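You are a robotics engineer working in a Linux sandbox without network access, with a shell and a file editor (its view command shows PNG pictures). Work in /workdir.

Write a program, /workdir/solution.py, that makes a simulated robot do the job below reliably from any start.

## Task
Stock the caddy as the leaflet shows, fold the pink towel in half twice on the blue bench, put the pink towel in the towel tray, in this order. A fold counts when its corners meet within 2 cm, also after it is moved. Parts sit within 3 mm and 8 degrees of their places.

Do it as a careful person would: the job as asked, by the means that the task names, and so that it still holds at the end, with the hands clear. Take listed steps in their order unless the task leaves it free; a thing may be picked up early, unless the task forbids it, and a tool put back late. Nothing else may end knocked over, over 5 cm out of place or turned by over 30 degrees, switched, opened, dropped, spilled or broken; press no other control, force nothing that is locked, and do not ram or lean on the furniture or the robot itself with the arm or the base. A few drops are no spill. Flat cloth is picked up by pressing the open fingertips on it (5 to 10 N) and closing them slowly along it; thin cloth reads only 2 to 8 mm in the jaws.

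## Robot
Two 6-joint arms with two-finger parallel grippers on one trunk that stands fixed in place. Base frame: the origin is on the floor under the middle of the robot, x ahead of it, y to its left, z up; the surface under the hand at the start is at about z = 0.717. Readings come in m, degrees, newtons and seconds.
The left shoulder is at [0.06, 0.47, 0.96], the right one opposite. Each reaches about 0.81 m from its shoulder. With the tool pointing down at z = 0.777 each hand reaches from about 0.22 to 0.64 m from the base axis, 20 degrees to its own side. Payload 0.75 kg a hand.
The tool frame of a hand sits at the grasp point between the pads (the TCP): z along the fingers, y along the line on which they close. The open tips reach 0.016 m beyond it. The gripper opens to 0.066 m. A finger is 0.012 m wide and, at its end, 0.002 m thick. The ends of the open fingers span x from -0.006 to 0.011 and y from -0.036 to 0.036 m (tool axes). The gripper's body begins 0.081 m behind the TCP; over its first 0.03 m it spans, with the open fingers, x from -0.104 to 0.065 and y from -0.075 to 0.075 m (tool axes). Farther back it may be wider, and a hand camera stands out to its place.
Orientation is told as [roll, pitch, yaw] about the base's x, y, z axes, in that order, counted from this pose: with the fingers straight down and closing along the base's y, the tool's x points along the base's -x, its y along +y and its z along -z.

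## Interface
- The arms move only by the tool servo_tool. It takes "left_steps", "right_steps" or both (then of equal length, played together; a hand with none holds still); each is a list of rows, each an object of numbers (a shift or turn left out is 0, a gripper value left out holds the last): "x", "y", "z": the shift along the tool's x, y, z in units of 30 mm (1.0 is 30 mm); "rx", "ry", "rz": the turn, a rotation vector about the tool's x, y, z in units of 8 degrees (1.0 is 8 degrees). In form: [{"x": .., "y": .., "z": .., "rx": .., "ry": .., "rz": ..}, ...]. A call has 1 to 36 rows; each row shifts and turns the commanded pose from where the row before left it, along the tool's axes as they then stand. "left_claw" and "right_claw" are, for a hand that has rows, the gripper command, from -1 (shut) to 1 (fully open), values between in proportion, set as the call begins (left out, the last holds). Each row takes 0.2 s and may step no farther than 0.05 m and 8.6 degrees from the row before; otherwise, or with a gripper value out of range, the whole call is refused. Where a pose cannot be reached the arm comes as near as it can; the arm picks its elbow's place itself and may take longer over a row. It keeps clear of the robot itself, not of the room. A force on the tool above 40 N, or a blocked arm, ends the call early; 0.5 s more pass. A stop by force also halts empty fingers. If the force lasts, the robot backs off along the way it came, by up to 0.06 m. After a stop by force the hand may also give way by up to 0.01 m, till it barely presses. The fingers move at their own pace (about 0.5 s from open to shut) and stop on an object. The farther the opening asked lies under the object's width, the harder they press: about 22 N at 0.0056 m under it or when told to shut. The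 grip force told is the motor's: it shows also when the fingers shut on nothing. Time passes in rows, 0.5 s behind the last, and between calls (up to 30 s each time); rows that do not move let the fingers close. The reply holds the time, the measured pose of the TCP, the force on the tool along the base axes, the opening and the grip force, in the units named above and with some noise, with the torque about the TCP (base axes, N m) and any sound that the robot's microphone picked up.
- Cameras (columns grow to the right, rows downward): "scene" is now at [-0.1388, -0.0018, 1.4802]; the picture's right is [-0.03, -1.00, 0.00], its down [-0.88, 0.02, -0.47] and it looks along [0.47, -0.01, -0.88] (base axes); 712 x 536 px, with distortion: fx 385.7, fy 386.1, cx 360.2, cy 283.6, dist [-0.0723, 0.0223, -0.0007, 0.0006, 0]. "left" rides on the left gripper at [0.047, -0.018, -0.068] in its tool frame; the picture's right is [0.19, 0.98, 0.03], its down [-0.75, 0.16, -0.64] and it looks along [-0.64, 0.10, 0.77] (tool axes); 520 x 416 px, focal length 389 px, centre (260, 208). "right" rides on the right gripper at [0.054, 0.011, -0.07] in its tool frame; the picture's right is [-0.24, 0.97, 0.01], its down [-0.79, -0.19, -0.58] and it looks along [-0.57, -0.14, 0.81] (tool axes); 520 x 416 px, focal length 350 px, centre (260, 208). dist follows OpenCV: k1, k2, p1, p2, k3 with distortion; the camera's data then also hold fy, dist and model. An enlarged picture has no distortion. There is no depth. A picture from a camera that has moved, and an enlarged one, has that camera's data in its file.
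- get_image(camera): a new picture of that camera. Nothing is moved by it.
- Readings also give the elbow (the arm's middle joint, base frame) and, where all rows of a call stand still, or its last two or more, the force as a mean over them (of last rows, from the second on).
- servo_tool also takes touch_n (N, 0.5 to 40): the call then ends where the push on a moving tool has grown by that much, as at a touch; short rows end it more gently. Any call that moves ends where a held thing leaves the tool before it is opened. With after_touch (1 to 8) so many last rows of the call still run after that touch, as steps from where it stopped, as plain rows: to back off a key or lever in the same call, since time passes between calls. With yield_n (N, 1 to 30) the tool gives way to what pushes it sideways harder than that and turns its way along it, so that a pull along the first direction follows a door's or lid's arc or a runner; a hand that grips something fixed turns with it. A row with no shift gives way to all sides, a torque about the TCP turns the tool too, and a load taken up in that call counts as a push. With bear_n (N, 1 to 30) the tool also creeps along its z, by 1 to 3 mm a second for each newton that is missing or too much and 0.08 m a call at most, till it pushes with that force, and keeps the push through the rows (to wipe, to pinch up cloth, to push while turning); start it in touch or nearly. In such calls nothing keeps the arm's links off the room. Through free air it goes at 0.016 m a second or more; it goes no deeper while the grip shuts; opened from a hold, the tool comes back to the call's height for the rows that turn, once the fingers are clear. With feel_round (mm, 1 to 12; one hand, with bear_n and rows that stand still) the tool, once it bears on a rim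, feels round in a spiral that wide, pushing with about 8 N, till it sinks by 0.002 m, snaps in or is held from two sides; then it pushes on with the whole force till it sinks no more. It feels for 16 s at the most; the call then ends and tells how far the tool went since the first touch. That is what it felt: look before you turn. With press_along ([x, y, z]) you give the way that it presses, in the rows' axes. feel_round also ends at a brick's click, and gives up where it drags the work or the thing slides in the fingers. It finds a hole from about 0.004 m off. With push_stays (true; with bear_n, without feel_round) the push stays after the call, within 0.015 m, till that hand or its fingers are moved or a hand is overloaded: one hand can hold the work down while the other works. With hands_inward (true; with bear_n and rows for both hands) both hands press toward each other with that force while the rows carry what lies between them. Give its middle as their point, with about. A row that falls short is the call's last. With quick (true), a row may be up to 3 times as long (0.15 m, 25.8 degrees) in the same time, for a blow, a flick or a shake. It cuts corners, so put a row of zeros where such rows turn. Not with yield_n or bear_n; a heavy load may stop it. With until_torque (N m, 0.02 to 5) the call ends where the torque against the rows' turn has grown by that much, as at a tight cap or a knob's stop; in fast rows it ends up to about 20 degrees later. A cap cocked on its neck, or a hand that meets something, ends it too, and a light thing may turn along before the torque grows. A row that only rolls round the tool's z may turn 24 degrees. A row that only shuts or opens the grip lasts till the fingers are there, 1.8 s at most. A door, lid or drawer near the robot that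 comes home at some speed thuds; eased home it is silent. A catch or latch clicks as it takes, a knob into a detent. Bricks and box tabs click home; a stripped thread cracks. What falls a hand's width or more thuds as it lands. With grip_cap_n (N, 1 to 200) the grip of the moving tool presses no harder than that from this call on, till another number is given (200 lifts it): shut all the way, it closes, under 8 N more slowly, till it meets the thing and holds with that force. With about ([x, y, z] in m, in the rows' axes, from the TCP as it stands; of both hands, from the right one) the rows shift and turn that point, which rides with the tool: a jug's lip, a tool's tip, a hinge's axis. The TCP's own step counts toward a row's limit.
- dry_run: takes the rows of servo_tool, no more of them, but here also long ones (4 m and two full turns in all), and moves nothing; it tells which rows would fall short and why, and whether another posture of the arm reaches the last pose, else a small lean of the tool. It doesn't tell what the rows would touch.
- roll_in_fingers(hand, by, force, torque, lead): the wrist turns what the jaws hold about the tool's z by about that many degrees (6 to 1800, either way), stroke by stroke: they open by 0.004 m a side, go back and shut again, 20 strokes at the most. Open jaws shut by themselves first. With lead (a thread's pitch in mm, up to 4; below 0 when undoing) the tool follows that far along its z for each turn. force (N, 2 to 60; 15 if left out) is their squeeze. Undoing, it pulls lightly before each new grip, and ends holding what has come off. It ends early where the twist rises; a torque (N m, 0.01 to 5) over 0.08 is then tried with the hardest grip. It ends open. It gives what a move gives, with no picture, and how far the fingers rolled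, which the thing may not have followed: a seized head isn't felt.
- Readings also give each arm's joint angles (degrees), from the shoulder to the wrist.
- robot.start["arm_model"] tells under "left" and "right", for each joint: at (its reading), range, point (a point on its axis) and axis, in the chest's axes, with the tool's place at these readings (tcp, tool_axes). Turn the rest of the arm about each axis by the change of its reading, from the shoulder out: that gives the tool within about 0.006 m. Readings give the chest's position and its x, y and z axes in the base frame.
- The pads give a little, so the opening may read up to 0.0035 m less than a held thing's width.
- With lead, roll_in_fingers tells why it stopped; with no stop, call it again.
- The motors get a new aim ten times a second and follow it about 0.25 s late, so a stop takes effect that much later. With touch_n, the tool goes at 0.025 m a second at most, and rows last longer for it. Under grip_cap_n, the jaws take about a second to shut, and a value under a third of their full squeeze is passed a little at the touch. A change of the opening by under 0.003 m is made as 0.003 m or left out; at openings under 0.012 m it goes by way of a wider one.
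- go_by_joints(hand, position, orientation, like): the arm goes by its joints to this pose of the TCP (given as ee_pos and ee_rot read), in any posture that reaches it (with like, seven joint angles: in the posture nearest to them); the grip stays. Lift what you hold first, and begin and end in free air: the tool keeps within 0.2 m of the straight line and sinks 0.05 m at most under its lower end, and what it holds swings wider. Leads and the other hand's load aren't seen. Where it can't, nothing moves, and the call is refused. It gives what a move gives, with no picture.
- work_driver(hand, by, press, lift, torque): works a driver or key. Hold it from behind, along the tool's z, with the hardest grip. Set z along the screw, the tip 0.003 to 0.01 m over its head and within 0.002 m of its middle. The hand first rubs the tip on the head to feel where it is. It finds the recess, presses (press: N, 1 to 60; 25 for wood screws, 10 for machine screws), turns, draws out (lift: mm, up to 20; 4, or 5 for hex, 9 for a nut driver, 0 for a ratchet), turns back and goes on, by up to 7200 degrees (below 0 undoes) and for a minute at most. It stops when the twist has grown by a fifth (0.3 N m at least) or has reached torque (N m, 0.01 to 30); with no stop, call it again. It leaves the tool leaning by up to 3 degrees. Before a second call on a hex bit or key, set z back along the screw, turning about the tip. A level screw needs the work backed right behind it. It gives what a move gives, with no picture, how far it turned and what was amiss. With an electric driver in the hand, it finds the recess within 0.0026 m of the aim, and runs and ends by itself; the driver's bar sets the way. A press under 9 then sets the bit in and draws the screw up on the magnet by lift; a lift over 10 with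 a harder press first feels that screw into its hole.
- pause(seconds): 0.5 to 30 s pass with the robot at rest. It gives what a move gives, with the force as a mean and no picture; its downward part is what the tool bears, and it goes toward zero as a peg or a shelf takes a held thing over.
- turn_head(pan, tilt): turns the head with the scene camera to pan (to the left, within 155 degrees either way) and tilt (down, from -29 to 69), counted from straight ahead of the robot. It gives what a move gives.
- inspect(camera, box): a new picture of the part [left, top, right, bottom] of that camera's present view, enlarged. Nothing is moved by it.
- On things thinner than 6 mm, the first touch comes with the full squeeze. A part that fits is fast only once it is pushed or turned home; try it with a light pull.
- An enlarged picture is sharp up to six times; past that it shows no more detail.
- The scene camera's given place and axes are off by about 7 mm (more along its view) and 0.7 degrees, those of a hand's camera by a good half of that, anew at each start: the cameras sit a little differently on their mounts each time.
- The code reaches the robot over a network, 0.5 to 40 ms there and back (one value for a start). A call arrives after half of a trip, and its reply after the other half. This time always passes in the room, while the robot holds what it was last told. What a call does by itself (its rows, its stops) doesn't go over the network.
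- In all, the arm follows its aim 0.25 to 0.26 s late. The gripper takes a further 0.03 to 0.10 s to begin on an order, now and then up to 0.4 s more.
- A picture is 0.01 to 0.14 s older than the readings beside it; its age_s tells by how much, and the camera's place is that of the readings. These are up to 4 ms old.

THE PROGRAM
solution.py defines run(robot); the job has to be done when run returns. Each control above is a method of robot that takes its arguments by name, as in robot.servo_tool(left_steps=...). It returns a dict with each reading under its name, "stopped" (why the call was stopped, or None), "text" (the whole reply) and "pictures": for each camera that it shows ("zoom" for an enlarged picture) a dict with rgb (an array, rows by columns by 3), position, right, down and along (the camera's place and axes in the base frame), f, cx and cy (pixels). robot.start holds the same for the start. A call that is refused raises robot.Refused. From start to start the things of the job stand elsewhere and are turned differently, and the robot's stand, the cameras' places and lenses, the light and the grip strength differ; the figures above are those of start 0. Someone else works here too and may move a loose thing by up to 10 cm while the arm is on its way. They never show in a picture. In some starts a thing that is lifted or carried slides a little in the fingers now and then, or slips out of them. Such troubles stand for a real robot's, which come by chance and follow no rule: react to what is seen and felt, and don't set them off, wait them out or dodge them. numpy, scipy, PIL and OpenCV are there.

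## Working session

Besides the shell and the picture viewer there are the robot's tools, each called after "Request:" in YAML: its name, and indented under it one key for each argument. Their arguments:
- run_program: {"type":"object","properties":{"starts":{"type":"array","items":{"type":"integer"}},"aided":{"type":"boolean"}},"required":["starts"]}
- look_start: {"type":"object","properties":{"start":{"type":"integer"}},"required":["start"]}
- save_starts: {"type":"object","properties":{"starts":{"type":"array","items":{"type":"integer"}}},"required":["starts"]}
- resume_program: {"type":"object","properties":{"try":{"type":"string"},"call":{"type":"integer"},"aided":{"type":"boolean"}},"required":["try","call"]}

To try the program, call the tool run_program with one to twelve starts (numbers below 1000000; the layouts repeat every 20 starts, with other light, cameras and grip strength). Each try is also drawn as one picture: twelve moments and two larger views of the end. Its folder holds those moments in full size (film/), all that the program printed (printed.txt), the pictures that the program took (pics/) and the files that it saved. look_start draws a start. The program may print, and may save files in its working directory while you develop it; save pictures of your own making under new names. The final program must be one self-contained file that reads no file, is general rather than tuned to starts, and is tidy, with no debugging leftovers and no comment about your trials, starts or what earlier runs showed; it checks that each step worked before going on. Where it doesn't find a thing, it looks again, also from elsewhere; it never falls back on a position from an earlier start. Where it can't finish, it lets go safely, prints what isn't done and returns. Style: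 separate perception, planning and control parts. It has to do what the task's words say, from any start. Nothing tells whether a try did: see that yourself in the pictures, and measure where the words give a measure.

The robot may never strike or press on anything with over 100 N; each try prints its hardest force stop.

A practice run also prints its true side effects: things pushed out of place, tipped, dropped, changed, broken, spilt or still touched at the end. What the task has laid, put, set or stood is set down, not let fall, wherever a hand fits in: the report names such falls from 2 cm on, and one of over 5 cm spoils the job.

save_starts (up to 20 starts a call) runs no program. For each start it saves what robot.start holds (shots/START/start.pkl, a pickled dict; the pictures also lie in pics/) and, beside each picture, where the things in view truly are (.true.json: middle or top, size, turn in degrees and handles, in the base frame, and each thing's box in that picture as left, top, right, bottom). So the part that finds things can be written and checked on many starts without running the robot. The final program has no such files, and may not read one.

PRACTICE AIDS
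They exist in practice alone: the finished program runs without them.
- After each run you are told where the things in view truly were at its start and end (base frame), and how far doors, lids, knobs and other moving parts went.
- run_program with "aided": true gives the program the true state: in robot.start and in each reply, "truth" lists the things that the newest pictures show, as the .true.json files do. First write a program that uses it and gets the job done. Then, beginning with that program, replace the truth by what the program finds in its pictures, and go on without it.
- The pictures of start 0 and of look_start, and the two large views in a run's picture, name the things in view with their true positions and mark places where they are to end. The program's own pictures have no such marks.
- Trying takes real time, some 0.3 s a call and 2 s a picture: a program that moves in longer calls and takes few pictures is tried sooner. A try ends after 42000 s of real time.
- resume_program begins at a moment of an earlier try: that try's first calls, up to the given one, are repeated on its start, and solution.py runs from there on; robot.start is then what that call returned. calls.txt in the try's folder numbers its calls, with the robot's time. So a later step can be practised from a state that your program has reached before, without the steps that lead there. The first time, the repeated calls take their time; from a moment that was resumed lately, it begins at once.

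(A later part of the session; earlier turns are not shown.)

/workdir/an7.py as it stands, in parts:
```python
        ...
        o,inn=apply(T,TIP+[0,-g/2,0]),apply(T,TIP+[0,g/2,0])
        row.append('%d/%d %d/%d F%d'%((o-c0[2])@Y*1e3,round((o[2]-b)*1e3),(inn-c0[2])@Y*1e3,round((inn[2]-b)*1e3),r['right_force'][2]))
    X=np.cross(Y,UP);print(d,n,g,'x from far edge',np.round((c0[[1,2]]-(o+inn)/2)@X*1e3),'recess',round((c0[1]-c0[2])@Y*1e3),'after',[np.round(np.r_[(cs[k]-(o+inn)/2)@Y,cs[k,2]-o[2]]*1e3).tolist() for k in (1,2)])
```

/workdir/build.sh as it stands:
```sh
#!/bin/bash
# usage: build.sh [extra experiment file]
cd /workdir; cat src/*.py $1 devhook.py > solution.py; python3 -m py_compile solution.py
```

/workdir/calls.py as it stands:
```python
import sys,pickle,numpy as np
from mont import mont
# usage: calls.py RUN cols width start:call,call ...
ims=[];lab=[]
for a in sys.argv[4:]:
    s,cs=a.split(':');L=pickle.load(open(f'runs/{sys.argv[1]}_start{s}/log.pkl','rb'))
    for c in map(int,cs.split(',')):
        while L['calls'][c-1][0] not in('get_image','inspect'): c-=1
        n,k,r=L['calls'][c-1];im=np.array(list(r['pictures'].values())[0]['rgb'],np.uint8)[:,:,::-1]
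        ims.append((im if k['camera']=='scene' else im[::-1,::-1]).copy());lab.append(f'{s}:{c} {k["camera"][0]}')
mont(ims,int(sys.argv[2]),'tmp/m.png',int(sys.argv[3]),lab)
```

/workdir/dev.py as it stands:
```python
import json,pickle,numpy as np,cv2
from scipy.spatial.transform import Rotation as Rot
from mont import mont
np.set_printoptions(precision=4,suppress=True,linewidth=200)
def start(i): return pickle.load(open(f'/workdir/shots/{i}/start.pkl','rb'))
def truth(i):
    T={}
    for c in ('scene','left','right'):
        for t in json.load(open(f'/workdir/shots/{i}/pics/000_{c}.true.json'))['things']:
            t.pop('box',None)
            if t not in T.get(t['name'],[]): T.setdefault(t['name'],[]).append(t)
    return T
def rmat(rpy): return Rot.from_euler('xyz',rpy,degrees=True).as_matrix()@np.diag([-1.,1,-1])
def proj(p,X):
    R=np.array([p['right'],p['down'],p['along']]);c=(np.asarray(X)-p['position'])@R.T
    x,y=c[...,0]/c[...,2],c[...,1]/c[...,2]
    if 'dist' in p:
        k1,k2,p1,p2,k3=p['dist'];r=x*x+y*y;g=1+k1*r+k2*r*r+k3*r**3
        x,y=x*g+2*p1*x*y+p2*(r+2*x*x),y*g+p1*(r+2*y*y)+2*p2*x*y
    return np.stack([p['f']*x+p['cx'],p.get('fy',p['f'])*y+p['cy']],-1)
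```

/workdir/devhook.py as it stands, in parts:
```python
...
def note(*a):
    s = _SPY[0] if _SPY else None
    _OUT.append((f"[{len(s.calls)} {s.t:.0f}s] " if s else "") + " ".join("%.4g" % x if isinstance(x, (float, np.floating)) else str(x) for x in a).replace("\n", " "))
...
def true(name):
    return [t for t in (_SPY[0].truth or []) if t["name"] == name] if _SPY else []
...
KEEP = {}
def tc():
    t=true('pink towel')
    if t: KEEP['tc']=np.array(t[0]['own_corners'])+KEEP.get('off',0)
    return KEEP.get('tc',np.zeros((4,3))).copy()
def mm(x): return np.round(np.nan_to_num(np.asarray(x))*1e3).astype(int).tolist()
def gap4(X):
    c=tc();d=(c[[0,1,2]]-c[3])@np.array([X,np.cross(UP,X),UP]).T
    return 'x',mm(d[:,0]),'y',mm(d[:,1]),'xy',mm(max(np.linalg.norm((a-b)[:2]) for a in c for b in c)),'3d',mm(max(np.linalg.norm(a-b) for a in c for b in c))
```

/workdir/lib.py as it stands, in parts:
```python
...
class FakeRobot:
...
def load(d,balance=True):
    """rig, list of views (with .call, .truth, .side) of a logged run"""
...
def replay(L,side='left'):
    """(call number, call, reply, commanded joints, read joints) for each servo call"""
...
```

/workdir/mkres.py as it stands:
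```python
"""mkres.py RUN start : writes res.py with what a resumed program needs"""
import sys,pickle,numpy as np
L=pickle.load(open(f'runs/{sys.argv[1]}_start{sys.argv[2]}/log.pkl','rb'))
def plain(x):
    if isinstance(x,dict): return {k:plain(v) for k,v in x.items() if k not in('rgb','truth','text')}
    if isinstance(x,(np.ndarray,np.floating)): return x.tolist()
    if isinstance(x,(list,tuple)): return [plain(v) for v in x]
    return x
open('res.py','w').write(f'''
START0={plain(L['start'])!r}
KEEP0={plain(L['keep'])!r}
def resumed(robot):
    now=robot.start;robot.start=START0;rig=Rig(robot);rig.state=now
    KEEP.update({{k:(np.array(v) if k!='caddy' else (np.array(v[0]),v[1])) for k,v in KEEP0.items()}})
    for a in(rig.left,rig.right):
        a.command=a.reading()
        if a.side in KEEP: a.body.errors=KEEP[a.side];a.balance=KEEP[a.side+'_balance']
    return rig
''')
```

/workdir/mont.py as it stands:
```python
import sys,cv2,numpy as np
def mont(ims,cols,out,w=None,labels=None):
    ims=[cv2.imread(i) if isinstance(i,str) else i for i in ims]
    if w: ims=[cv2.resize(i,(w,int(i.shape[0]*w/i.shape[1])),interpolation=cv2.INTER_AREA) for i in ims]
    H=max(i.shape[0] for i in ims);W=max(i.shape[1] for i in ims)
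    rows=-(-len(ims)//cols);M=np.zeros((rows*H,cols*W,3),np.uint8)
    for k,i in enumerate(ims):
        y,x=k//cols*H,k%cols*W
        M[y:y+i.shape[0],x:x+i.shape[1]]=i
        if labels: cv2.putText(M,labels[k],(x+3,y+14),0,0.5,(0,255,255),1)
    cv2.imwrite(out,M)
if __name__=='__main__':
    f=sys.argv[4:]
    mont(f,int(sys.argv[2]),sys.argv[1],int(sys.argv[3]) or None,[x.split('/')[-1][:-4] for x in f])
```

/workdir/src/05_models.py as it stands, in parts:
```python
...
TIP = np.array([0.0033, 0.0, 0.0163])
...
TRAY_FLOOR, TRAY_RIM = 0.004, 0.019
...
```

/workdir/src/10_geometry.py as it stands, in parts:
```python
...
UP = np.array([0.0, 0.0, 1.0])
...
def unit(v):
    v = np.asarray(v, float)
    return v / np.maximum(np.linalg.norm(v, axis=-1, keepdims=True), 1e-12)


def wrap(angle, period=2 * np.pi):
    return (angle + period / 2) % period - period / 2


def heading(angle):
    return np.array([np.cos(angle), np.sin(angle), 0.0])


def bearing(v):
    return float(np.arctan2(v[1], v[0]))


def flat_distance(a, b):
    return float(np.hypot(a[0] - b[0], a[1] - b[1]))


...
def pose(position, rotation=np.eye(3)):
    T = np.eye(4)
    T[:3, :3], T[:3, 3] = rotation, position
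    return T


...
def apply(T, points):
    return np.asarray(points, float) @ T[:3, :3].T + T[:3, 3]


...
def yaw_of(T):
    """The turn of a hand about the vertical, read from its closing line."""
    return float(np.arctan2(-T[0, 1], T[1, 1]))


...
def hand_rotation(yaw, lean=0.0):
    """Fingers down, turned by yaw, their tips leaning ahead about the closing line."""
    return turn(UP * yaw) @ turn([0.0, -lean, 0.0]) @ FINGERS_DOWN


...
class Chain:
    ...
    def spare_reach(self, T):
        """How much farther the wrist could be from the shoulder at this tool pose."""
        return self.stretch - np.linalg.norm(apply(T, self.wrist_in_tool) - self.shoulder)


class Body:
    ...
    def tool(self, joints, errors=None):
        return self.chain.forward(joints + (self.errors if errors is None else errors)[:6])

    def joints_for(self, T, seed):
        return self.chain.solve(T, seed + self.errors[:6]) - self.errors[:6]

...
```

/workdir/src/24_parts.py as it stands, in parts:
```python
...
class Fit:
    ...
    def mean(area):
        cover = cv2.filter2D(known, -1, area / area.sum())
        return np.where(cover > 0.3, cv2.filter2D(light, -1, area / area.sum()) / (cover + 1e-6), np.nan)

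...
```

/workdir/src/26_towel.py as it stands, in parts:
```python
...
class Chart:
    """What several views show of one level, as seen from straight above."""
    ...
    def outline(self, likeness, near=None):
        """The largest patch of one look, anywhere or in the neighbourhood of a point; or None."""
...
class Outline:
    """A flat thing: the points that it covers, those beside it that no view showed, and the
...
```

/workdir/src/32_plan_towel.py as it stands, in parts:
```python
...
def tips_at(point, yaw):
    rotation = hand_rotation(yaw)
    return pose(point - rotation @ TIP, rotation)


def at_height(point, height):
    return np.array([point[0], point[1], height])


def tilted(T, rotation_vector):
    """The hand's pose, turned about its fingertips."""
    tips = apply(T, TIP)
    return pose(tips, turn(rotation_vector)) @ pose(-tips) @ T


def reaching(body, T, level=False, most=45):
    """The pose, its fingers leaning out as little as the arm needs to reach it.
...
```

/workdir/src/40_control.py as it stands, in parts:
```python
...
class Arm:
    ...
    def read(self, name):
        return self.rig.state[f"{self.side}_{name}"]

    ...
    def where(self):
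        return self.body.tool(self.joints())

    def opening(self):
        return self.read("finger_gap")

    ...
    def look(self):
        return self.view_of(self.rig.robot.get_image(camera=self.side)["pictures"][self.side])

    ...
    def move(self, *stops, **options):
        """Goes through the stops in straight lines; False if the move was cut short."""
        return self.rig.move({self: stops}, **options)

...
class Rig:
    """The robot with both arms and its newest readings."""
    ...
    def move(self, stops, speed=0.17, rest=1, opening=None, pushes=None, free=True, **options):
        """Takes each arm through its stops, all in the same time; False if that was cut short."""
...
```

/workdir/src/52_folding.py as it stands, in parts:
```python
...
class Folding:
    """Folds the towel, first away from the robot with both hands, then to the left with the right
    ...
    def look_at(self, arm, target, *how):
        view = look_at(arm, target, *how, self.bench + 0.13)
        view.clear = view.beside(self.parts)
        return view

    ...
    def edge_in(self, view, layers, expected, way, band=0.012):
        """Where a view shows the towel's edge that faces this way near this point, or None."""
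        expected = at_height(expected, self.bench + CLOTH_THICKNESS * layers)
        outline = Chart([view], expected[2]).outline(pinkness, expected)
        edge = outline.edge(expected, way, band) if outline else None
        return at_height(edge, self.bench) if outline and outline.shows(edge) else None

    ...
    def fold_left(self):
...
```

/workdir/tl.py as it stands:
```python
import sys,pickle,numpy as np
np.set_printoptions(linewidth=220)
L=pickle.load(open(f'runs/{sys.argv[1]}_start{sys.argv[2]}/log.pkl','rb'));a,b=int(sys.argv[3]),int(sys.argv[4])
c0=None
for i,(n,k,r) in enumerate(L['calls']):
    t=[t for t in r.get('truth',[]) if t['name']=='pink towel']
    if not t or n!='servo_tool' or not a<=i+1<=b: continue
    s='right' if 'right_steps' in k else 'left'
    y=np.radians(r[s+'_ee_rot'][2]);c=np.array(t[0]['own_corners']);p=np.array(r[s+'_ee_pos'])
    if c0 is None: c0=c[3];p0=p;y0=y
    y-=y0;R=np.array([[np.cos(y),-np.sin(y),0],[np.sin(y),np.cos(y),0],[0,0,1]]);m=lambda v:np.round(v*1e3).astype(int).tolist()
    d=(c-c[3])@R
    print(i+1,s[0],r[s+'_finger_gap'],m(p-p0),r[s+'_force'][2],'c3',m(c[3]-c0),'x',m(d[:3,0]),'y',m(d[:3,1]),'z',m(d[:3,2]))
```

```bash
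cd /workdir && cat >> mkres.py <<'E'
if len(sys.argv)>3:
    from lib import *
    import re
    d=f'runs/{sys.argv[1]}_start{sys.argv[2]}';n=int(sys.argv[3]);rig,V,c,L=load(d)
    S=[(int(m[1]),int(m[2]),int(m[3])) for l in open(d+'/out.txt') if (m:=re.match(r'\[(\d+) \d+s\] survey (\d) \[\S+ \S+ (\d+)',l)) and int(m[1])<=n]
    for name,like,sel in(('CLOTH0',pinkness,[s for s in S if s[2]/1e3<L['keep']['bench']+.015]),('TRAY0',tealness,[s for s in S if s[2]/1e3>L['keep']['bench']+.017])):
        k,cnt,z=sel[-1];o=Chart([v for v in V if v.call<=k][-cnt:],z/1e3).outline(like)
        open('res.py','a').write(f'{name}=Outline(np.array({o.points.round(4).tolist()}),np.zeros((0,3)))\n')
E
cat > ex13.py <<'E'
def run(robot):
    rig=resumed(robot);arm=rig.right;bench=float(KEEP['bench']);F=Folding(rig,bench,[]);F.cloth,F.tray=CLOTH0,TRAY0
    p=at_height(apply(arm.where(),TIP),bench)-.013*CLOTH0.left
    def pre(*a):
        arm.move(reaching(arm.body,tips_at(p+.04*CLOTH0.left+UP*.1,CLOTH0.yaw)),speed=.06,rest=3);arm.look();del F.pinch_right_edge;return p
    F.pinch_right_edge=pre;F.check_hold=lambda *a:note(arm.opening(),mm(tc()[[1,2],2]-bench))
    F.fold_left();print([l for l in _OUT if 'FOLD2' in l])
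E
python3 mkres.py 028 4 103 && ./build.sh "res.py ex13.py"
```

```text
(no output)
```

Request:
resume_program:
  try: "028_start4"
  call: 103
  aided: true

```text
start 4: the program ran to its end; ended at 210 s after 18 calls; force stops 0; side effects: none; picture: runs/029_start4/film.png
truly, at the start (base frame, m): mouthwash beaker middle [0.44, 0.184, 0.765], turned -96.0 degrees; polish tub middle [0.46, 0.372, 0.75], turned 46.0 degrees; brushing timer middle [0.395, 0.36, 0.764], turned 150.0 degrees; microbrush tube middle [0.34, 0.351, 0.761], turned 172.0 degrees; mixing pot middle [0.355, 0.394, 0.747], turned -106.0 degrees; mixing pot middle [0.326, 0.201, 0.747], turned -118.0 degrees; varnish bottle middle [0.388, 0.286, 0.759], turned -133.0 degrees; varnish bottle middle [0.374, 0.191, 0.759], turned -96.0 degrees; floss dispenser middle [0.452, 0.304, 0.752], turned 127.0 degrees; pink towel middle [0.442, -0.06, 0.724], its own corners [[0.303, 0.113, 0.724], [0.272, -0.188, 0.725], [0.573, -0.225, 0.724], [0.605, 0.075, 0.724]], 100% lying open; blue bench top [0.566, -0.077, 0.721], turned -96.0 degrees; hygiene set-up board middle [0.454, 0.271, 0.725], turned -96.0 degrees; hygiene caddy middle [0.559, 0.261, 0.741], turned -96.0 degrees; caddy leaflet middle [0.74, -0.134, 0.849], turned -103.0 degrees; towel tray middle [0.444, -0.396, 0.731], turned -92.0 degrees
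truly, at the end (base frame, m): mouthwash beaker middle [0.44, 0.184, 0.765], turned -96.0 degrees; polish tub middle [0.46, 0.372, 0.75], turned 46.0 degrees; brushing timer middle [0.395, 0.36, 0.764], turned 150.0 degrees; microbrush tube middle [0.34, 0.351, 0.761], turned 172.0 degrees; mixing pot middle [0.355, 0.394, 0.747], turned -106.0 degrees; mixing pot middle [0.326, 0.201, 0.747], turned -118.0 degrees; varnish bottle middle [0.388, 0.286, 0.759], turned -133.0 degrees; varnish bottle middle [0.374, 0.191, 0.759], turned -96.0 degrees; floss dispenser middle [0.452, 0.304, 0.752], turned 127.0 degrees; pink towel middle [0.353, -0.094, 0.735], its own corners [[0.432, -0.041, 0.729], [0.439, -0.028, 0.734], [0.437, -0.041, 0.74], [0.428, -0.046, 0.724]], 28% lying open; blue bench top [0.566, -0.077, 0.721], turned -96.0 degrees; towel tray top [0.444, -0.396, 0.725], turned -92.0 degrees; towel tray middle [0.444, -0.396, 0.731], turned -92.0 degrees; caddy leaflet middle [0.74, -0.134, 0.849], turned -103.0 degrees; hygiene set-up board middle [0.454, 0.271, 0.725], turned -96.0 degrees
["[13 201s] FOLD2 ('x', [3, 8, 8], 'y', [6, 19, 6], 'xy', 21, '3d', 23)"]
```

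```bash
cd /workdir && cut -c1-100 runs/029_start4/out.txt; cat > allpics.py <<'E'
import sys,pickle,numpy as np
from mont import mont
ims=[];lab=[]
for d in sys.argv[3:]:
    d,_,sl=d.partition(':');L=pickle.load(open(f'runs/{d}/log.pkl','rb'))
    P=[(i+1,k,r) for i,(n,k,r) in enumerate(L['calls']) if n in('get_image','inspect')]
    if sl: a,b=map(int,sl.split('-'));P=[p for p in P if a<=p[0]<=b]
    for c,k,r in P:
        im=np.array(list(r['pictures'].values())[0]['rgb'],np.uint8)[:,:,::-1];ims.append((im if k['camera']=='scene' else im[::-1,::-1]).copy());lab.append(f'{d[9:]}:{c} {k["camera"][0]}')
mont(ims,int(sys.argv[1]),'tmp/m.png',int(sys.argv[2]),lab)
E
python3 allpics.py 4 330 029_start4
```

```text
[3 182s] 0.0066 [143, 116]
[4 184s] 0.0066 [225, 196]
[6 188s] end [-2, 4] [2, 4] [70, 129, 3]
[7 190s] 0.0066 [174, 145]
[8 192s] 0.0066 [126, 94]
[9 194s] 0.0066 [80, 47]
[10 195s] 0.0066 [66, 34]
[13 201s] FOLD2 ('x', [3, 8, 8], 'y', [6, 19, 6], 'xy', 21, '3d', 23)
[18 210s] survey 2 [351, -92, 733] [161, 159] -11 0.9454
[18 210s] wall 72.89 cpu 0.7321
```

View /workdir/tmp/m.png

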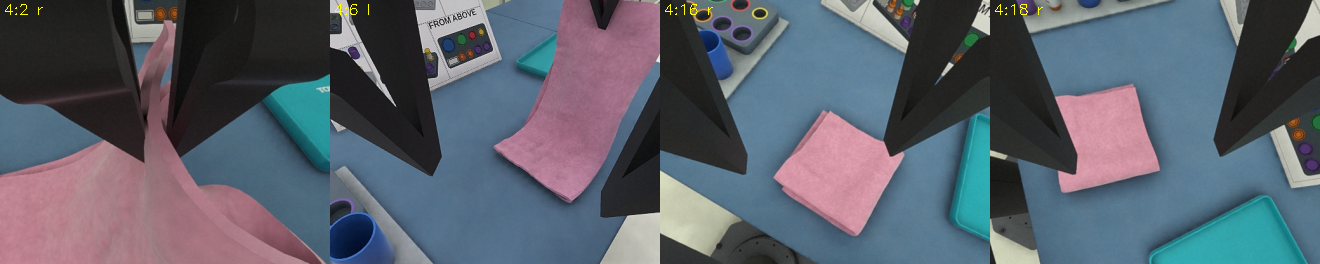

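```bash
cd /workdir && grep -h -e '\] end' runs/028_start{5,9}/out.txt; for s in 18 4 5 7 8 9; do grep -h -e '\] far' -e '\] corner ' -e FOLD1 runs/028_start$s/out.txt | cut -d' ' -f3- | tr -d ',' | tr '\n' ';'; echo; done; grep -e LAID -e ' gap' runs/028_start9/out.txt | cut -c1-30; python3 tl.py 028 9 128 141; python3 calls.py 028 3 330 9:126,143,145
```

```text
[105 182s] end [-2, 6] [2, 2] [75, 137, 1]
[106 181s] end [-1, 0] [1, 4] [76, 138, 2]
corner [-2 -4 -3] [-1 -4 -4];corner [1 -1 -3] [-1 0 -5];far 5 3 [1 4 0];far -1 3 [-1 3 0];FOLD1 [[-3 15 1] [7 19 6]];
corner [1 -4 -3] [2 -3 -3];corner [0 -1 -3] [0 -1 -4];far -1 4 [1 -3 0];far -6 4 [-2 -3 0];FOLD1 [[1 6 13] [2 7 11]];
corner [2 -1 -3] [1 -2 -1];corner [-2 0 -3] [1 -1 -2];far 1 4 [0 0 0];far -4 4 [-2 -1 0];FOLD1 [[-3 9 12] [4 15 10]];
corner [1 -3 -3] [3 -1 -2];corner [-1 0 -3] [-2 1 -3];far -4 3 [7 0 0];far -5 4 [-7 -1 0];FOLD1 [[2 8 8] [2 15 5]];
corner [2 0 -3] [-1 -3 -4];corner [0 -1 -3] [-1 -1 -5];far -1 4 [-2 4 0];far -4 4 [-5 4 0];FOLD1 [[-2 11 11] [-2 11 15]];
corner [0 -4 -3] [1 -5 -2];corner [0 -1 -3] [0 -1 -3];far 0 3 [3 -6 0];far -4 3 [-4 -5 0];FOLD1 [[4 3 6] [0 2 6]];
[77 131s] gap [0.0045, 0.0041]
[102 173s] gap [0.0119]
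[135 226s] gap [0.0132]
[141 241s] LAID ('x', [8, 3, 9
128 r 0.0659 [0, 0, 0] 0.7 c3 [0, 0, 0] x [4, 0, 1] y [0, 19, 1] z [5, 6, 17]
129 r 0.0659 [0, 0, -11] 1.0 c3 [0, 0, 0] x [4, 0, 1] y [0, 19, 1] z [5, 6, 17]
130 r 0.0659 [-5, -1, -23] 12.4 c3 [-1, -4, 0] x [4, 0, 0] y [1, 20, 1] z [5, 6, 17]
131 r 0.0496 [-4, 4, -22] 13.3 c3 [0, -8, 0] x [3, -1, 0] y [1, 20, 1] z [5, 6, 17]
132 r 0.0316 [-4, 10, -22] 12.3 c3 [-1, -10, 0] x [4, 0, 1] y [0, 20, 1] z [5, 6, 17]
133 r 0.0188 [-5, 14, -21] 9.8 c3 [-3, -12, 0] x [4, 0, 1] y [0, 20, 1] z [5, 6, 17]
134 r 0.0133 [-5, 15, -21] 10.0 c3 [-3, -13, 0] x [4, 0, 1] y [0, 19, 1] z [5, 6, 17]
135 r 0.0132 [-6, 15, -19] 6.4 c3 [-3, -14, 0] x [4, -1, 1] y [1, 20, 2] z [5, 6, 17]
136 r 0.0129 [-15, -19, 9] -2.4 c3 [-20, -53, 0] x [4, 0, 1] y [1, 20, 2] z [5, 6, 17]
137 r 0.0127 [85, -211, 19] 0.5 c3 [91, -253, 0] x [9, 1, 7] y [-13, 1, -11] z [18, 14, 31]
138 r 0.0125 [67, -262, 18] 0.7 c3 [84, -320, 4] x [5, 1, 7] y [-20, -1, -9] z [5, 6, 16]
139 r 0.0125 [63, -280, 3] 2.2 c3 [81, -330, 4] x [7, 1, 6] y [-20, -1, -10] z [5, 6, 16]
140 r 0.0497 [62, -282, 3] 4.9 c3 [85, -319, 4] x [8, 2, 9] y [-20, 0, -13] z [5, 6, 17]
141 r 0.0657 [62, -283, 100] -2.2 c3 [86, -315, 4] x [9, 3, 9] y [-19, -1, -12] z [5, 6, 16]
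```

View /workdir/tmp/m.png

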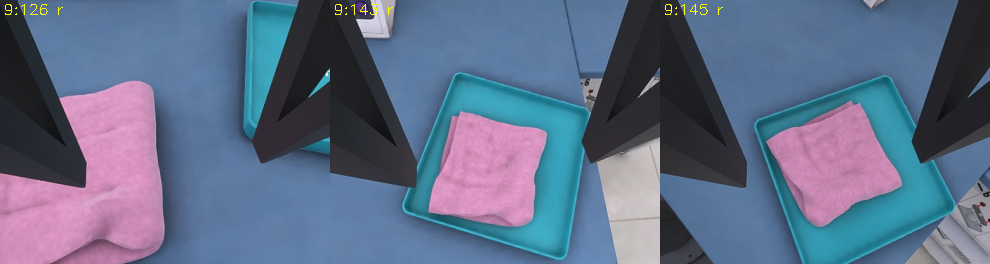

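```bash
cd /workdir && cat > ex14.py <<'E'
def run(robot):
    rig=resumed(robot);arm=rig.right;bench=float(KEEP['bench']);F=Folding(rig,bench,[])
    F.look_at(arm,CLOTH0.middle,.3,0,-22,0)
    c=tc();floor=c[3,2]-.003;floor=bench+TRAY_FLOOR
    d=c.mean(0)-np.array(true('pink towel')[0]['centre']);yaw=CLOTH0.yaw+np.pi/2*round(wrap(bearing(d)-np.pi/4-CLOTH0.yaw)/(np.pi/2));X,Y=heading(yaw),heading(yaw+np.pi/2)
    P=at_height((c@X).max()*X+(c@Y).max()*Y,floor)-.008*X;c0=c[3];print(gap4(X))
    H=lambda y,z:reaching(arm.body,tilted(tips_at(P+y*Y+UP*z,yaw),-.3*X),True)
    for z,v in((.06,.17),(.025,.06),(.008,.03)): arm.move(H(.012,z),speed=v,opening=0.)
    rig.move({arm:[H(.012,0)]},.03,2,pushes={arm:2})
    for y in(-.005,-.012,-.019):
        rig.move({arm:[H(y,0)]},.03,2,pushes={arm:2});note(y,mm((apply(arm.where(),TIP)-P)@np.array([X,Y,UP]).T),arm.read('force')[2],gap4(X),mm((tc()[3]-c0)@Y))
        rig.move({arm:[H(y+.012,0.001)]},.03,3,pushes={arm:1});note('back',gap4(X),mm((tc()[3]-c0)@Y))
    arm.move(H(0,.08),speed=.06,opening=.066);F.look_at(arm,CLOTH0.middle,.3,0,-22,0);print(gap4(X))
E
sed -i "s/s\[2\]\/1e3<L\['keep'\]\['bench'\]+.015/s[2]\/1e3<L['keep']['bench']+.0175/;s/>L\['keep'\]\['bench'\]+.017\]/>L['keep']['bench']+.0175]/" mkres.py
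python3 mkres.py 023 13 97 && ./build.sh "res.py ex14.py"
```

```text
(no output)
```

Request:
resume_program:
  try: "023_start13"
  call: 96
  aided: true

```text
start 13: the program ran to its end; ended at 192 s after 15 calls; force stops 0; side effects: none; picture: runs/030_start13/film.png
truly, at the start (base frame, m): mouthwash beaker middle [0.448, 0.167, 0.77], turned -85.0 degrees; polish tub middle [0.419, 0.34, 0.754], turned 130.0 degrees; brushing timer middle [0.338, 0.342, 0.769], turned -54.0 degrees; microbrush tube middle [0.355, 0.301, 0.766], turned -30.0 degrees; mixing pot middle [0.294, 0.335, 0.751], turned -23.0 degrees; mixing pot middle [0.306, 0.175, 0.751], turned -157.0 degrees; varnish bottle middle [0.356, 0.257, 0.764], turned -39.0 degrees; varnish bottle middle [0.425, 0.247, 0.764], turned -85.0 degrees; floss dispenser middle [0.317, 0.215, 0.756], turned 147.0 degrees; pink towel middle [0.496, -0.073, 0.726], its own corners [[0.327, 0.07, 0.726], [0.352, -0.231, 0.728], [0.655, -0.212, 0.726], [0.63, 0.09, 0.726]], 100% lying open; blue bench top [0.62, -0.067, 0.723], turned -85.0 degrees; towel tray top [0.487, -0.42, 0.727], turned -86.0 degrees; hygiene set-up board middle [0.445, 0.253, 0.728], turned -85.0 degrees; hygiene caddy middle [0.553, 0.263, 0.745], turned -85.0 degrees; towel tray middle [0.487, -0.42, 0.734], turned -86.0 degrees
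truly, at the end (base frame, m): mouthwash beaker middle [0.448, 0.167, 0.77], turned -85.0 degrees; polish tub middle [0.419, 0.34, 0.754], turned 130.0 degrees; brushing timer middle [0.338, 0.342, 0.769], turned -54.0 degrees; microbrush tube middle [0.355, 0.301, 0.766], turned -30.0 degrees; mixing pot middle [0.294, 0.335, 0.751], turned -23.0 degrees; mixing pot middle [0.306, 0.175, 0.751], turned -157.0 degrees; varnish bottle middle [0.356, 0.257, 0.764], turned -39.0 degrees; varnish bottle middle [0.425, 0.247, 0.764], turned -85.0 degrees; floss dispenser middle [0.317, 0.215, 0.756], turned 147.0 degrees; pink towel middle [0.488, -0.422, 0.739], its own corners [[0.564, -0.372, 0.736], [0.567, -0.363, 0.741], [0.566, -0.381, 0.748], [0.562, -0.363, 0.73]], 26% lying open; blue bench top [0.62, -0.067, 0.723], turned -85.0 degrees; towel tray top [0.49, -0.41, 0.727], turned -87.0 degrees; towel tray middle [0.49, -0.41, 0.734], turned -87.0 degrees; caddy leaflet middle [0.755, -0.114, 0.859], turned -87.0 degrees; hygiene set-up board middle [0.445, 0.253, 0.728], turned -85.0 degrees
('x', [2, 0, 3], 'y', [-2, 1, -18], 'xy', 19, '3d', 26)
('x', [2, 5, 4], 'y', [-9, 0, -18], 'xy', 18, '3d', 26)
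```

```bash
cd /workdir && cut -c1-140 runs/030_start13/out.txt | tr -d "',"; python3 allpics.py 2 420 030_start13
```

```text
[7 179s] -0.005 [-1 -3 -3] -1 (x [2 0 3] y [-2 -1 -18] xy 18 3d 26) -6
[8 181s] back (x [2 0 3] y [-2 0 -19] xy 19 3d 26) -5
[9 182s] -0.012 [0 -9 -3] -1.7 (x [1 0 2] y [-1 -1 -14] xy 14 3d 23) -12
[10 184s] back (x [2 0 3] y [-2 0 -16] xy 16 3d 24) -10
[11 186s] -0.019 [-2 -16 -3] -1.8 (x [2 0 3] y [-1 -1 -12] xy 12 3d 28) -19
[12 187s] back (x [4 2 5] y [-1 1 -14] xy 15 3d 23) -15
[15 192s] wall 32.3 cpu 0.2321
```

View /workdir/tmp/m.png

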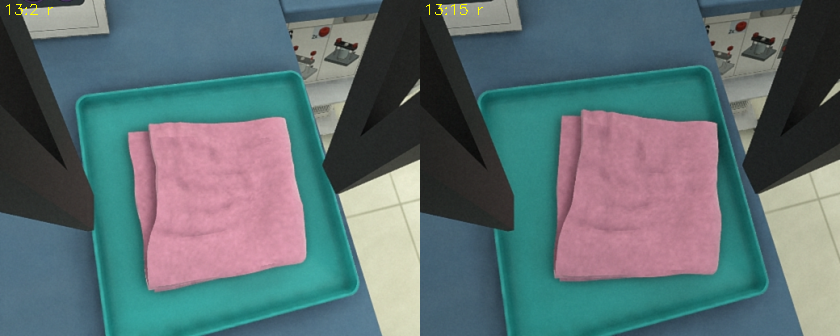

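```bash
cd /workdir && tail -2 runs/029_start4/calls.txt && sed -i "s/;floor=bench+TRAY_FLOOR/;floor=bench+.004/;s/,pushes={arm:[12]}//g;s/(-.005,-.012,-.019)/(-.004,-.009,-.014)/;s/arm.move(H(0,.08),speed=.06,opening=.066)/arm.move(H(.01,.08),speed=.06);arm.grip(.066)/;s/CLOTH0.middle/np.array([.353,-.094,.735])/g" ex14.py && python3 mkres.py 028 4 103 && ./build.sh "res.py ex14.py"
```

```text
120 210.0 s servo_tool
121 210.0 s get_image
```

Request:
resume_program:
  try: "029_start4"
  call: 120
  aided: true

```text
start 4: the program ran to its end; ended at 216 s after 3 calls; force stops 0; side effects: none; picture: runs/031_start4/film.png
truly, at the start (base frame, m): mouthwash beaker middle [0.44, 0.184, 0.765], turned -96.0 degrees; polish tub middle [0.46, 0.372, 0.75], turned 46.0 degrees; brushing timer middle [0.395, 0.36, 0.764], turned 150.0 degrees; microbrush tube middle [0.34, 0.351, 0.761], turned 172.0 degrees; mixing pot middle [0.355, 0.394, 0.747], turned -106.0 degrees; mixing pot middle [0.326, 0.201, 0.747], turned -118.0 degrees; varnish bottle middle [0.388, 0.286, 0.759], turned -133.0 degrees; varnish bottle middle [0.374, 0.191, 0.759], turned -96.0 degrees; floss dispenser middle [0.452, 0.304, 0.752], turned 127.0 degrees; pink towel middle [0.442, -0.06, 0.724], its own corners [[0.303, 0.113, 0.724], [0.272, -0.188, 0.725], [0.573, -0.225, 0.724], [0.605, 0.075, 0.724]], 100% lying open; blue bench top [0.566, -0.077, 0.721], turned -96.0 degrees; hygiene set-up board middle [0.454, 0.271, 0.725], turned -96.0 degrees; hygiene caddy middle [0.559, 0.261, 0.741], turned -96.0 degrees; caddy leaflet middle [0.74, -0.134, 0.849], turned -103.0 degrees; towel tray middle [0.444, -0.396, 0.731], turned -92.0 degrees
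truly, at the end (base frame, m): mouthwash beaker middle [0.44, 0.184, 0.765], turned -96.0 degrees; polish tub middle [0.46, 0.372, 0.75], turned 46.0 degrees; brushing timer middle [0.395, 0.36, 0.764], turned 150.0 degrees; microbrush tube middle [0.34, 0.351, 0.761], turned 172.0 degrees; mixing pot middle [0.355, 0.394, 0.747], turned -106.0 degrees; mixing pot middle [0.326, 0.201, 0.747], turned -118.0 degrees; varnish bottle middle [0.388, 0.286, 0.759], turned -133.0 degrees; varnish bottle middle [0.374, 0.191, 0.759], turned -96.0 degrees; floss dispenser middle [0.452, 0.304, 0.752], turned 127.0 degrees; pink towel middle [0.353, -0.094, 0.735], its own corners [[0.432, -0.041, 0.729], [0.439, -0.028, 0.734], [0.437, -0.041, 0.74], [0.428, -0.046, 0.724]], 28% lying open; blue bench top [0.566, -0.077, 0.721], turned -96.0 degrees; hygiene set-up board middle [0.454, 0.271, 0.725], turned -96.0 degrees; hygiene caddy middle [0.559, 0.261, 0.741], turned -96.0 degrees; caddy leaflet middle [0.74, -0.134, 0.849], turned -103.0 degrees; towel tray middle [0.444, -0.396, 0.731], turned -92.0 degrees; cassette set-up board middle [0.695, -0.089, 0.526], turned -96.0 degrees
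('x', [3, 8, 8], 'y', [6, 19, 6], 'xy', 21, '3d', 23)
 out of reach")
<run_path>.Failure: a place is out of reach
```

```bash
cd /workdir && cut -c1-140 runs/031_start4/out.txt | tr -d "',"; python3 allpics.py 2 420 031_start4
```

```text
[3 216s] EXC <run_path>.Failure: a place is out of reach [(reaching raise Failure("a place is out of reach")) (<lambda> H=lambda y
[3 216s] wall 4.88 cpu 0.09036
```

View /workdir/tmp/m.png

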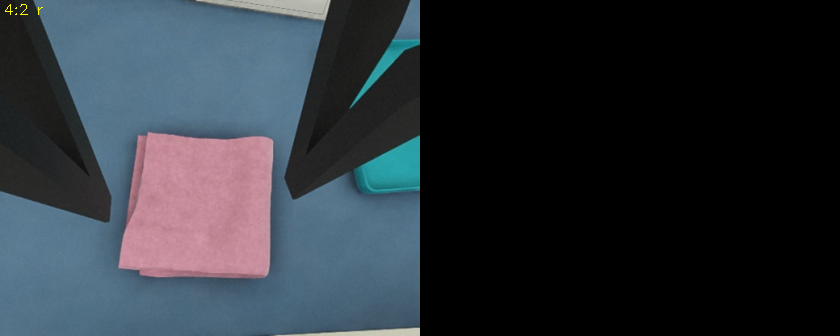

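```bash
cd /workdir && cat > an8.py <<'E'
from lib import *
import sys,re
for d in sys.argv[1:]:
    L=pickle.load(open(f'runs/{d}/log.pkl','rb'));rig=Rig(FakeRobot(L['start']));a=rig.right;a.body.errors=L['keep']['right']
    n=[int(re.match(r'\[(\d+)',l)[1]) for l in open(f'runs/{d}/out.txt') if 'FOLD2' in l]
    if not n: continue
    n=n[0];row=[];Y=None
    for i in range(n-4,n):
        r=L['calls'][i][2];rig.state=r;T=a.where();g=a.opening();t=[t for t in r['truth'] if t['name']=='pink towel']
        if not t: continue
        cs=np.array(t[0]['own_corners'])+L['keep']['off']
        if Y is None: Y=heading(yaw_of(T)+np.pi/2);c0=cs[3];g0=g
        p=apply(T,TIP+[0,-g/2,0]);m=lambda v:'%d/%d'%(round((v-c0)@Y*1e3),round((v-c0)[2]*1e3))
        row.append(f'f {m(p)} it {m(cs[1])} ot {m(cs[2])}')
    print(d[9:],g0,' | '.join(row),'ob',m(cs[3]))
E
python3 an8.py 023_start{0,2,13} 028_start{9,5} 023_start16 029_start4 022_start{14,16}
```

```text
0 0.0119 f -42/25 it -30/50 ot -61/45 | f -40/25 it 10/23 ot 3/25 | f -40/22 it 11/11 ot 3/18 | f 1/103 it 11/11 ot 3/18 ob 0/0
2 0.0124 f -47/28 it -49/61 ot -76/39 | f -43/27 it 10/20 ot -4/21 | f -44/27 it 10/11 ot -4/18 | f -3/115 it 10/11 ot -4/18 ob 0/0
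13 0.0123 f -46/25 it -52/57 ot -67/46 | f -44/25 it 9/18 ot -5/20 | f -44/25 it 9/11 ot -5/18 | f -4/114 it 9/11 ot -5/18 ob 0/0
9 0.0113 f -47/26 it -76/47 ot -76/28 | f -46/19 it 1/43 ot -12/44 | f -46/13 it 25/6 ot 7/17 | f -2/97 it 53/6 ot 35/17 ob 34/0
5 0.0091 f -42/28 it -36/54 ot -64/45 | f -42/28 it 10/27 ot 1/30 | f -41/26 it 13/11 ot 3/17 | f -1/115 it 13/11 ot 3/17 ob 0/0
16 0.007 f -38/26 it -59/55 ot -65/37 | f -42/24 it 14/41 ot 4/35 | f -40/23 it 26/8 ot 10/16 | f 0/112 it 26/8 ot 10/16 ob 0/0
4 0.0066 f -42/25 it -15/63 ot -73/31 | f -46/24 it 7/44 ot -4/44 | f -45/24 it 19/10 ot 6/16 | f -5/116 it 19/10 ot 6/16 ob 0/0
14 0.013 f -44/27 it -27/57 ot -63/43 | f -41/25 it 5/14 ot -19/38 | f -43/22 it 5/11 ot -16/36 | f 0/111 it 6/11 ot -3/18 ob 0/0
16 0.0112 f -48/25 it -41/62 ot -76/45 | f -48/25 it 1/27 ot -9/31 | f -47/23 it 4/12 ot -7/17 | f -7/108 it 4/12 ot -7/17 ob 0/0
```

```bash
cd /workdir && cat > an9.py <<'E'
from lib import *
import sys
L=pickle.load(open(f'runs/{sys.argv[1]}/log.pkl','rb'));rig=Rig(FakeRobot(L['start']));b=rig.right.body;b.errors=L['keep']['right'];qp=0
for n,k,r,qc,q in replay(L,'right'):
    if any(a<=n<=c for a,c in eval(sys.argv[2])): T=b.tool(q);print(n,'q',np.degrees(q[:3]).round(),'dq',np.degrees(q-qp)[:3].round(1),'lead',np.degrees(qc-q).round(2)[:5],'st %.2f z %d'%(flat_distance(T[:3,3],b.chain.shoulder),(apply(T,TIP)[2]-L['keep']['bench'])*1e3),r['right_force'][2],r['stopped'] or '')
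    qp=q
E
python3 an9.py 028_start9 "(108,113),(127,130),(134,139)"
```

```text
108 q [54. 58. 42.] dq [2.8 4.9 0.6] lead [ 0.27 -0.44  1.2  -0.24 -1.2 ] st 0.61 z 84 0.5 
109 q [57. 60. 47.] dq [2.4 2.2 5.7] lead [ 0.28  0.01  1.41 -0.44 -1.07] st 0.65 z 44 0.9 
110 q [57. 63. 46.] dq [ 0.3  2.2 -1.4] lead [ 0.17  0.19  0.31 -0.41 -0.52] st 0.65 z 29 1.6 
111 q [57. 64. 44.] dq [ 0.5  1.5 -1.9] lead [ 0.24 -0.1   0.86 -0.2  -1.02] st 0.66 z 28 0.3 
112 q [58. 65. 43.] dq [ 0.5  1.  -1.2] lead [ 0.43 -0.04  0.88 -0.3  -1.21] st 0.67 z 28 2.6 
113 q [60. 58. 44.] dq [ 2.  -7.2  1.5] lead [ 0.31 -1.87  0.56 -0.26 -0.86] st 0.70 z 117 -1.9 
127 q [58. 60. 43.] dq [-0.6  6.2 -0.9] lead [-0.2   0.08  0.39 -0.38 -0.66] st 0.62 z 59 0.6 
128 q [58. 63. 43.] dq [0.1 2.8 0.3] lead [ 0.09 -0.21  1.68 -0.24 -0.91] st 0.62 z 29 0.7 
129 q [58. 64. 44.] dq [-0.   0.9  0.4] lead [ 0.06 -0.01  1.51 -0.03 -0.71] st 0.62 z 17 1.0 
130 q [58. 65. 44.] dq [-0.1  0.9  0.3] lead [ 0.2   1.01  1.82 -0.04 -0.48] st 0.62 z 6 12.4 
134 q [58. 69. 35.] dq [ 0.1  0.1 -0.2] lead [-0.07 -0.13  0.21  0.03  0.06] st 0.63 z 8 10.0 
135 q [59. 69. 34.] dq [ 0.2  0.  -0.3] lead [  0.58   3.88 -10.81  -0.34   6.23] st 0.63 z 9 6.4 
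136 q [54. 62. 42.] dq [-4.4 -7.   7.8] lead [-0.85 -2.79  0.71  0.07 -0.67] st 0.60 z 36 -2.4 
137 q [37. 63. 42.] dq [-16.9   0.1   0.3] lead [-0.89 -0.95 -0.02 -0.18 -0.34] st 0.54 z 44 0.5 
138 q [38. 65. 44.] dq [0.9 2.3 2.1] lead [-0.43 -0.95  1.09 -0.23 -0.5 ] st 0.49 z 44 0.7 
139 q [35. 65. 47.] dq [-2.9  0.4  2. ] lead [-1.09 -1.03  1.29  0.21 -0.55] st 0.48 z 28 2.2 
```

```bash
cd /workdir && python3 - <<'E'
from lib import *
import glob
rig=Rig(FakeRobot(start(0)));b=rig.right.body;print(np.degrees(b.chain.limits).T.round(),b.chain.shoulder)
for st in(.54,.58,.62,.66,.70):
    row=[]
    for lean in(0,10,20,30,40,50):
        R=hand_rotation(.8,np.radians(lean));T=pose(at_height(b.chain.shoulder+st*heading(.8),.73)-R@TIP,R)
        row.append('%d:%s'%(lean,'%d/%d'%(np.degrees(b.joints_for(T,b.chain.home)[1]),b.chain.spare_reach(T)*1e3) if b.chain.spare_reach(T)>0 else '-'))
    print(st,row)
for f in sorted(glob.glob('runs/02[3-9]*/log.pkl')+glob.glob('runs/012*/log.pkl')):
    L=pickle.load(open(f,'rb'));o=[(i+1,k[:60],str(v)[:70],r[k.split()[0]+'_joint angles'][1:4:2]) for i,(n,_,r) in enumerate(L['calls']) for k,v in r.items() if 'reach' in k]
    if o: print(f,len(o),o[:2])
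L=pickle.load(open('runs/028_start9/log.pkl','rb'))
for i in(109,110,111,129,130,131,132,133,134): r=L['calls'][i][2];print(i+1,r['right_joint angles'],r['right_ee_rot'])
E
```

```text
[[-175. -104.    2. -175. -105. -175.]
 [ 175.   70.  178.  175.  126.  175.]] [ 0.0601 -0.4699  0.9601]
0.54 ['0:54/62', '10:47/99', '20:43/135', '30:40/168', '40:40/197', '50:42/218']
0.58 ['0:64/22', '10:55/59', '20:49/95', '30:46/129', '40:44/157', '50:46/179']
0.62 ['0:-', '10:65/19', '20:56/55', '30:52/89', '40:50/118', '50:50/140']
0.66 ['0:-', '10:-', '20:68/15', '30:59/49', '40:56/78', '50:55/101']
0.7 ['0:-', '10:-', '20:-', '30:72/9', '40:64/38', '50:62/61']
runs/012_start4/log.pkl 3 [(38, 'left hand out of reach, approached as far as the arm can', 'row 3 (row 3: joint 2 at its end (1 is at the shoulder); short by 0.01', [69.2, 14.5]), (48, 'left hand out of reach, approached as far as the arm can', 'row 3 (row 3: joint 2 at its end (1 is at the shoulder); short by 0.00', [69.2, 22.3])]
runs/012_start5/log.pkl 52 [(38, 'left hand out of reach, approached as far as the arm can', 'row 2 (row 2: joint 2 at its end (1 is at the shoulder); short by 0.00', [67.6, 14.9]), (40, 'left hand out of reach, approached as far as the arm can', 'row 8 (row 8: joint 2 at its end (1 is at the shoulder); short by 0.00', [67.7, 21.2])]
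runs/028_start9/log.pkl 2 [(133, 'right hand out of reach, approached as far as the arm can', 'row 1 (row 1: joint 2 at its end (1 is at the shoulder); short by 0.00', [69.3, 34.8]), (135, 'right hand out of reach, approached as far as the arm can', 'row 3 (row 3: joint 2 at its end (1 is at the shoulder); short by 0.00', [69.4, 34.4])]
110 [56.9, 62.6, 0.0, 45.9, 0.9, 53.3, 54.8] [15.6, -9.7, 0.2]
111 [57.4, 64.0, 0.0, 44.1, 1.0, 51.0, 55.3] [18.0, -10.9, -0.2]
112 [57.9, 65.1, 0.0, 42.7, 1.0, 48.4, 56.1] [20.6, -12.2, -1.0]
130 [57.5, 65.1, 0.0, 43.8, -9.6, 63.8, 60.6] [1.7, -11.5, 0.4]
131 [57.8, 67.2, 0.0, 39.4, -9.6, 66.3, 60.8] [1.5, -11.4, 0.1]
132 [58.1, 69.0, 0.0, 35.6, -9.6, 68.3, 60.8] [1.5, -11.5, 0.1]
133 [58.3, 69.3, 0.0, 34.8, -9.5, 68.2, 60.8] [2.0, -11.7, 0.2]
134 [58.4, 69.3, 0.0, 34.8, -9.5, 68.1, 60.8] [2.1, -11.8, 0.3]
135 [58.6, 69.4, 0.0, 34.4, -10.0, 68.7, 60.7] [1.5, -12.1, 0.8]
```

```bash
cd /workdir && cat > an10.py <<'E'
from lib import *
import sys,re
for d in sys.argv[1:]:
    rig,V,c,L=load('runs/'+d);O=open(f'runs/{d}/out.txt').read();off=L['keep']['off'];b=L['keep']['bench']
    ns=[int(x) for x in re.findall(r'\[(\d+) \d+s\] far',O)];n0=int(re.findall(r'\[(\d+) \d+s\] corner ',O)[0]);n1=int(re.findall(r'\[(\d+) \d+s\] FOLD1',O)[0])
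    C=lambda n:np.array([t for t in L['calls'][n-1][2]['truth'] if t['name']=='pink towel'][0]['own_corners'])+off
    c0=C(n0);X=unit(at_height(c0[2]+c0[3]-c0[0]-c0[1],0));Y=np.cross(UP,X);F=Folding(rig,b,[]);row=[]
    for n,side in zip(ns,(1,-1)):
        v=[v for v in V if v.call==n][0];k=(5+side)//2;t=C(n)[k];e=F.edge_in(v,1,t-.011*X,side*Y,.006)
        rig.state=L['calls'][n1-3][2];a=getattr(rig,v.side);tip=apply(a.where(),TIP);rig.state=L['calls'][ns[0]-4][2];tip0=apply(a.where(),TIP)
        row.append('drift %d cam %s later %d margin %d->%d'%((t-c0[k])@Y*1e3,None if e is None else round((e-t)@Y*1e3),(C(n1)[k]-t)@Y*1e3,(c0[3-k]-tip0)@Y*1e3,(C(n1)[3-k]-tip)@Y*1e3))
    print(d[9:],' | '.join(row))
E
python3 an10.py 023_start{0,2,13,16} 028_start{4,7,8,18,5,9}
```

```text
0 drift -5 cam None later -1 margin 15->15 | drift -3 cam -1 later 1 margin -11->2
2 drift 24 cam -2 later -1 margin 15->11 | drift 27 cam -1 later 0 margin -13->-7
13 drift -4 cam -1 later 0 margin 13->11 | drift -2 cam 2 later 0 margin -15->-6
16 drift -2 cam -1 later -2 margin 15->11 | drift -1 cam 1 later 0 margin -14->-9
4 drift 0 cam None later 0 margin 18->12 | drift 1 cam -1 later 0 margin -12->-8
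7 drift -3 cam -4 later -2 margin 15->9 | drift 0 cam -2 later 0 margin -14->-4
8 drift -6 cam 0 later 0 margin 15->10 | drift -4 cam -1 later 0 margin -12->-11
18 drift -6 cam -3 later 0 margin 17->14 | drift -3 cam None later 1 margin -13->-3
5 drift -3 cam -1 later 0 margin 16->12 | drift -1 cam None later 0 margin -11->-2
9 drift 14 cam -3 later 0 margin 17->12 | drift 18 cam -1 later 0 margin -13->-11
```

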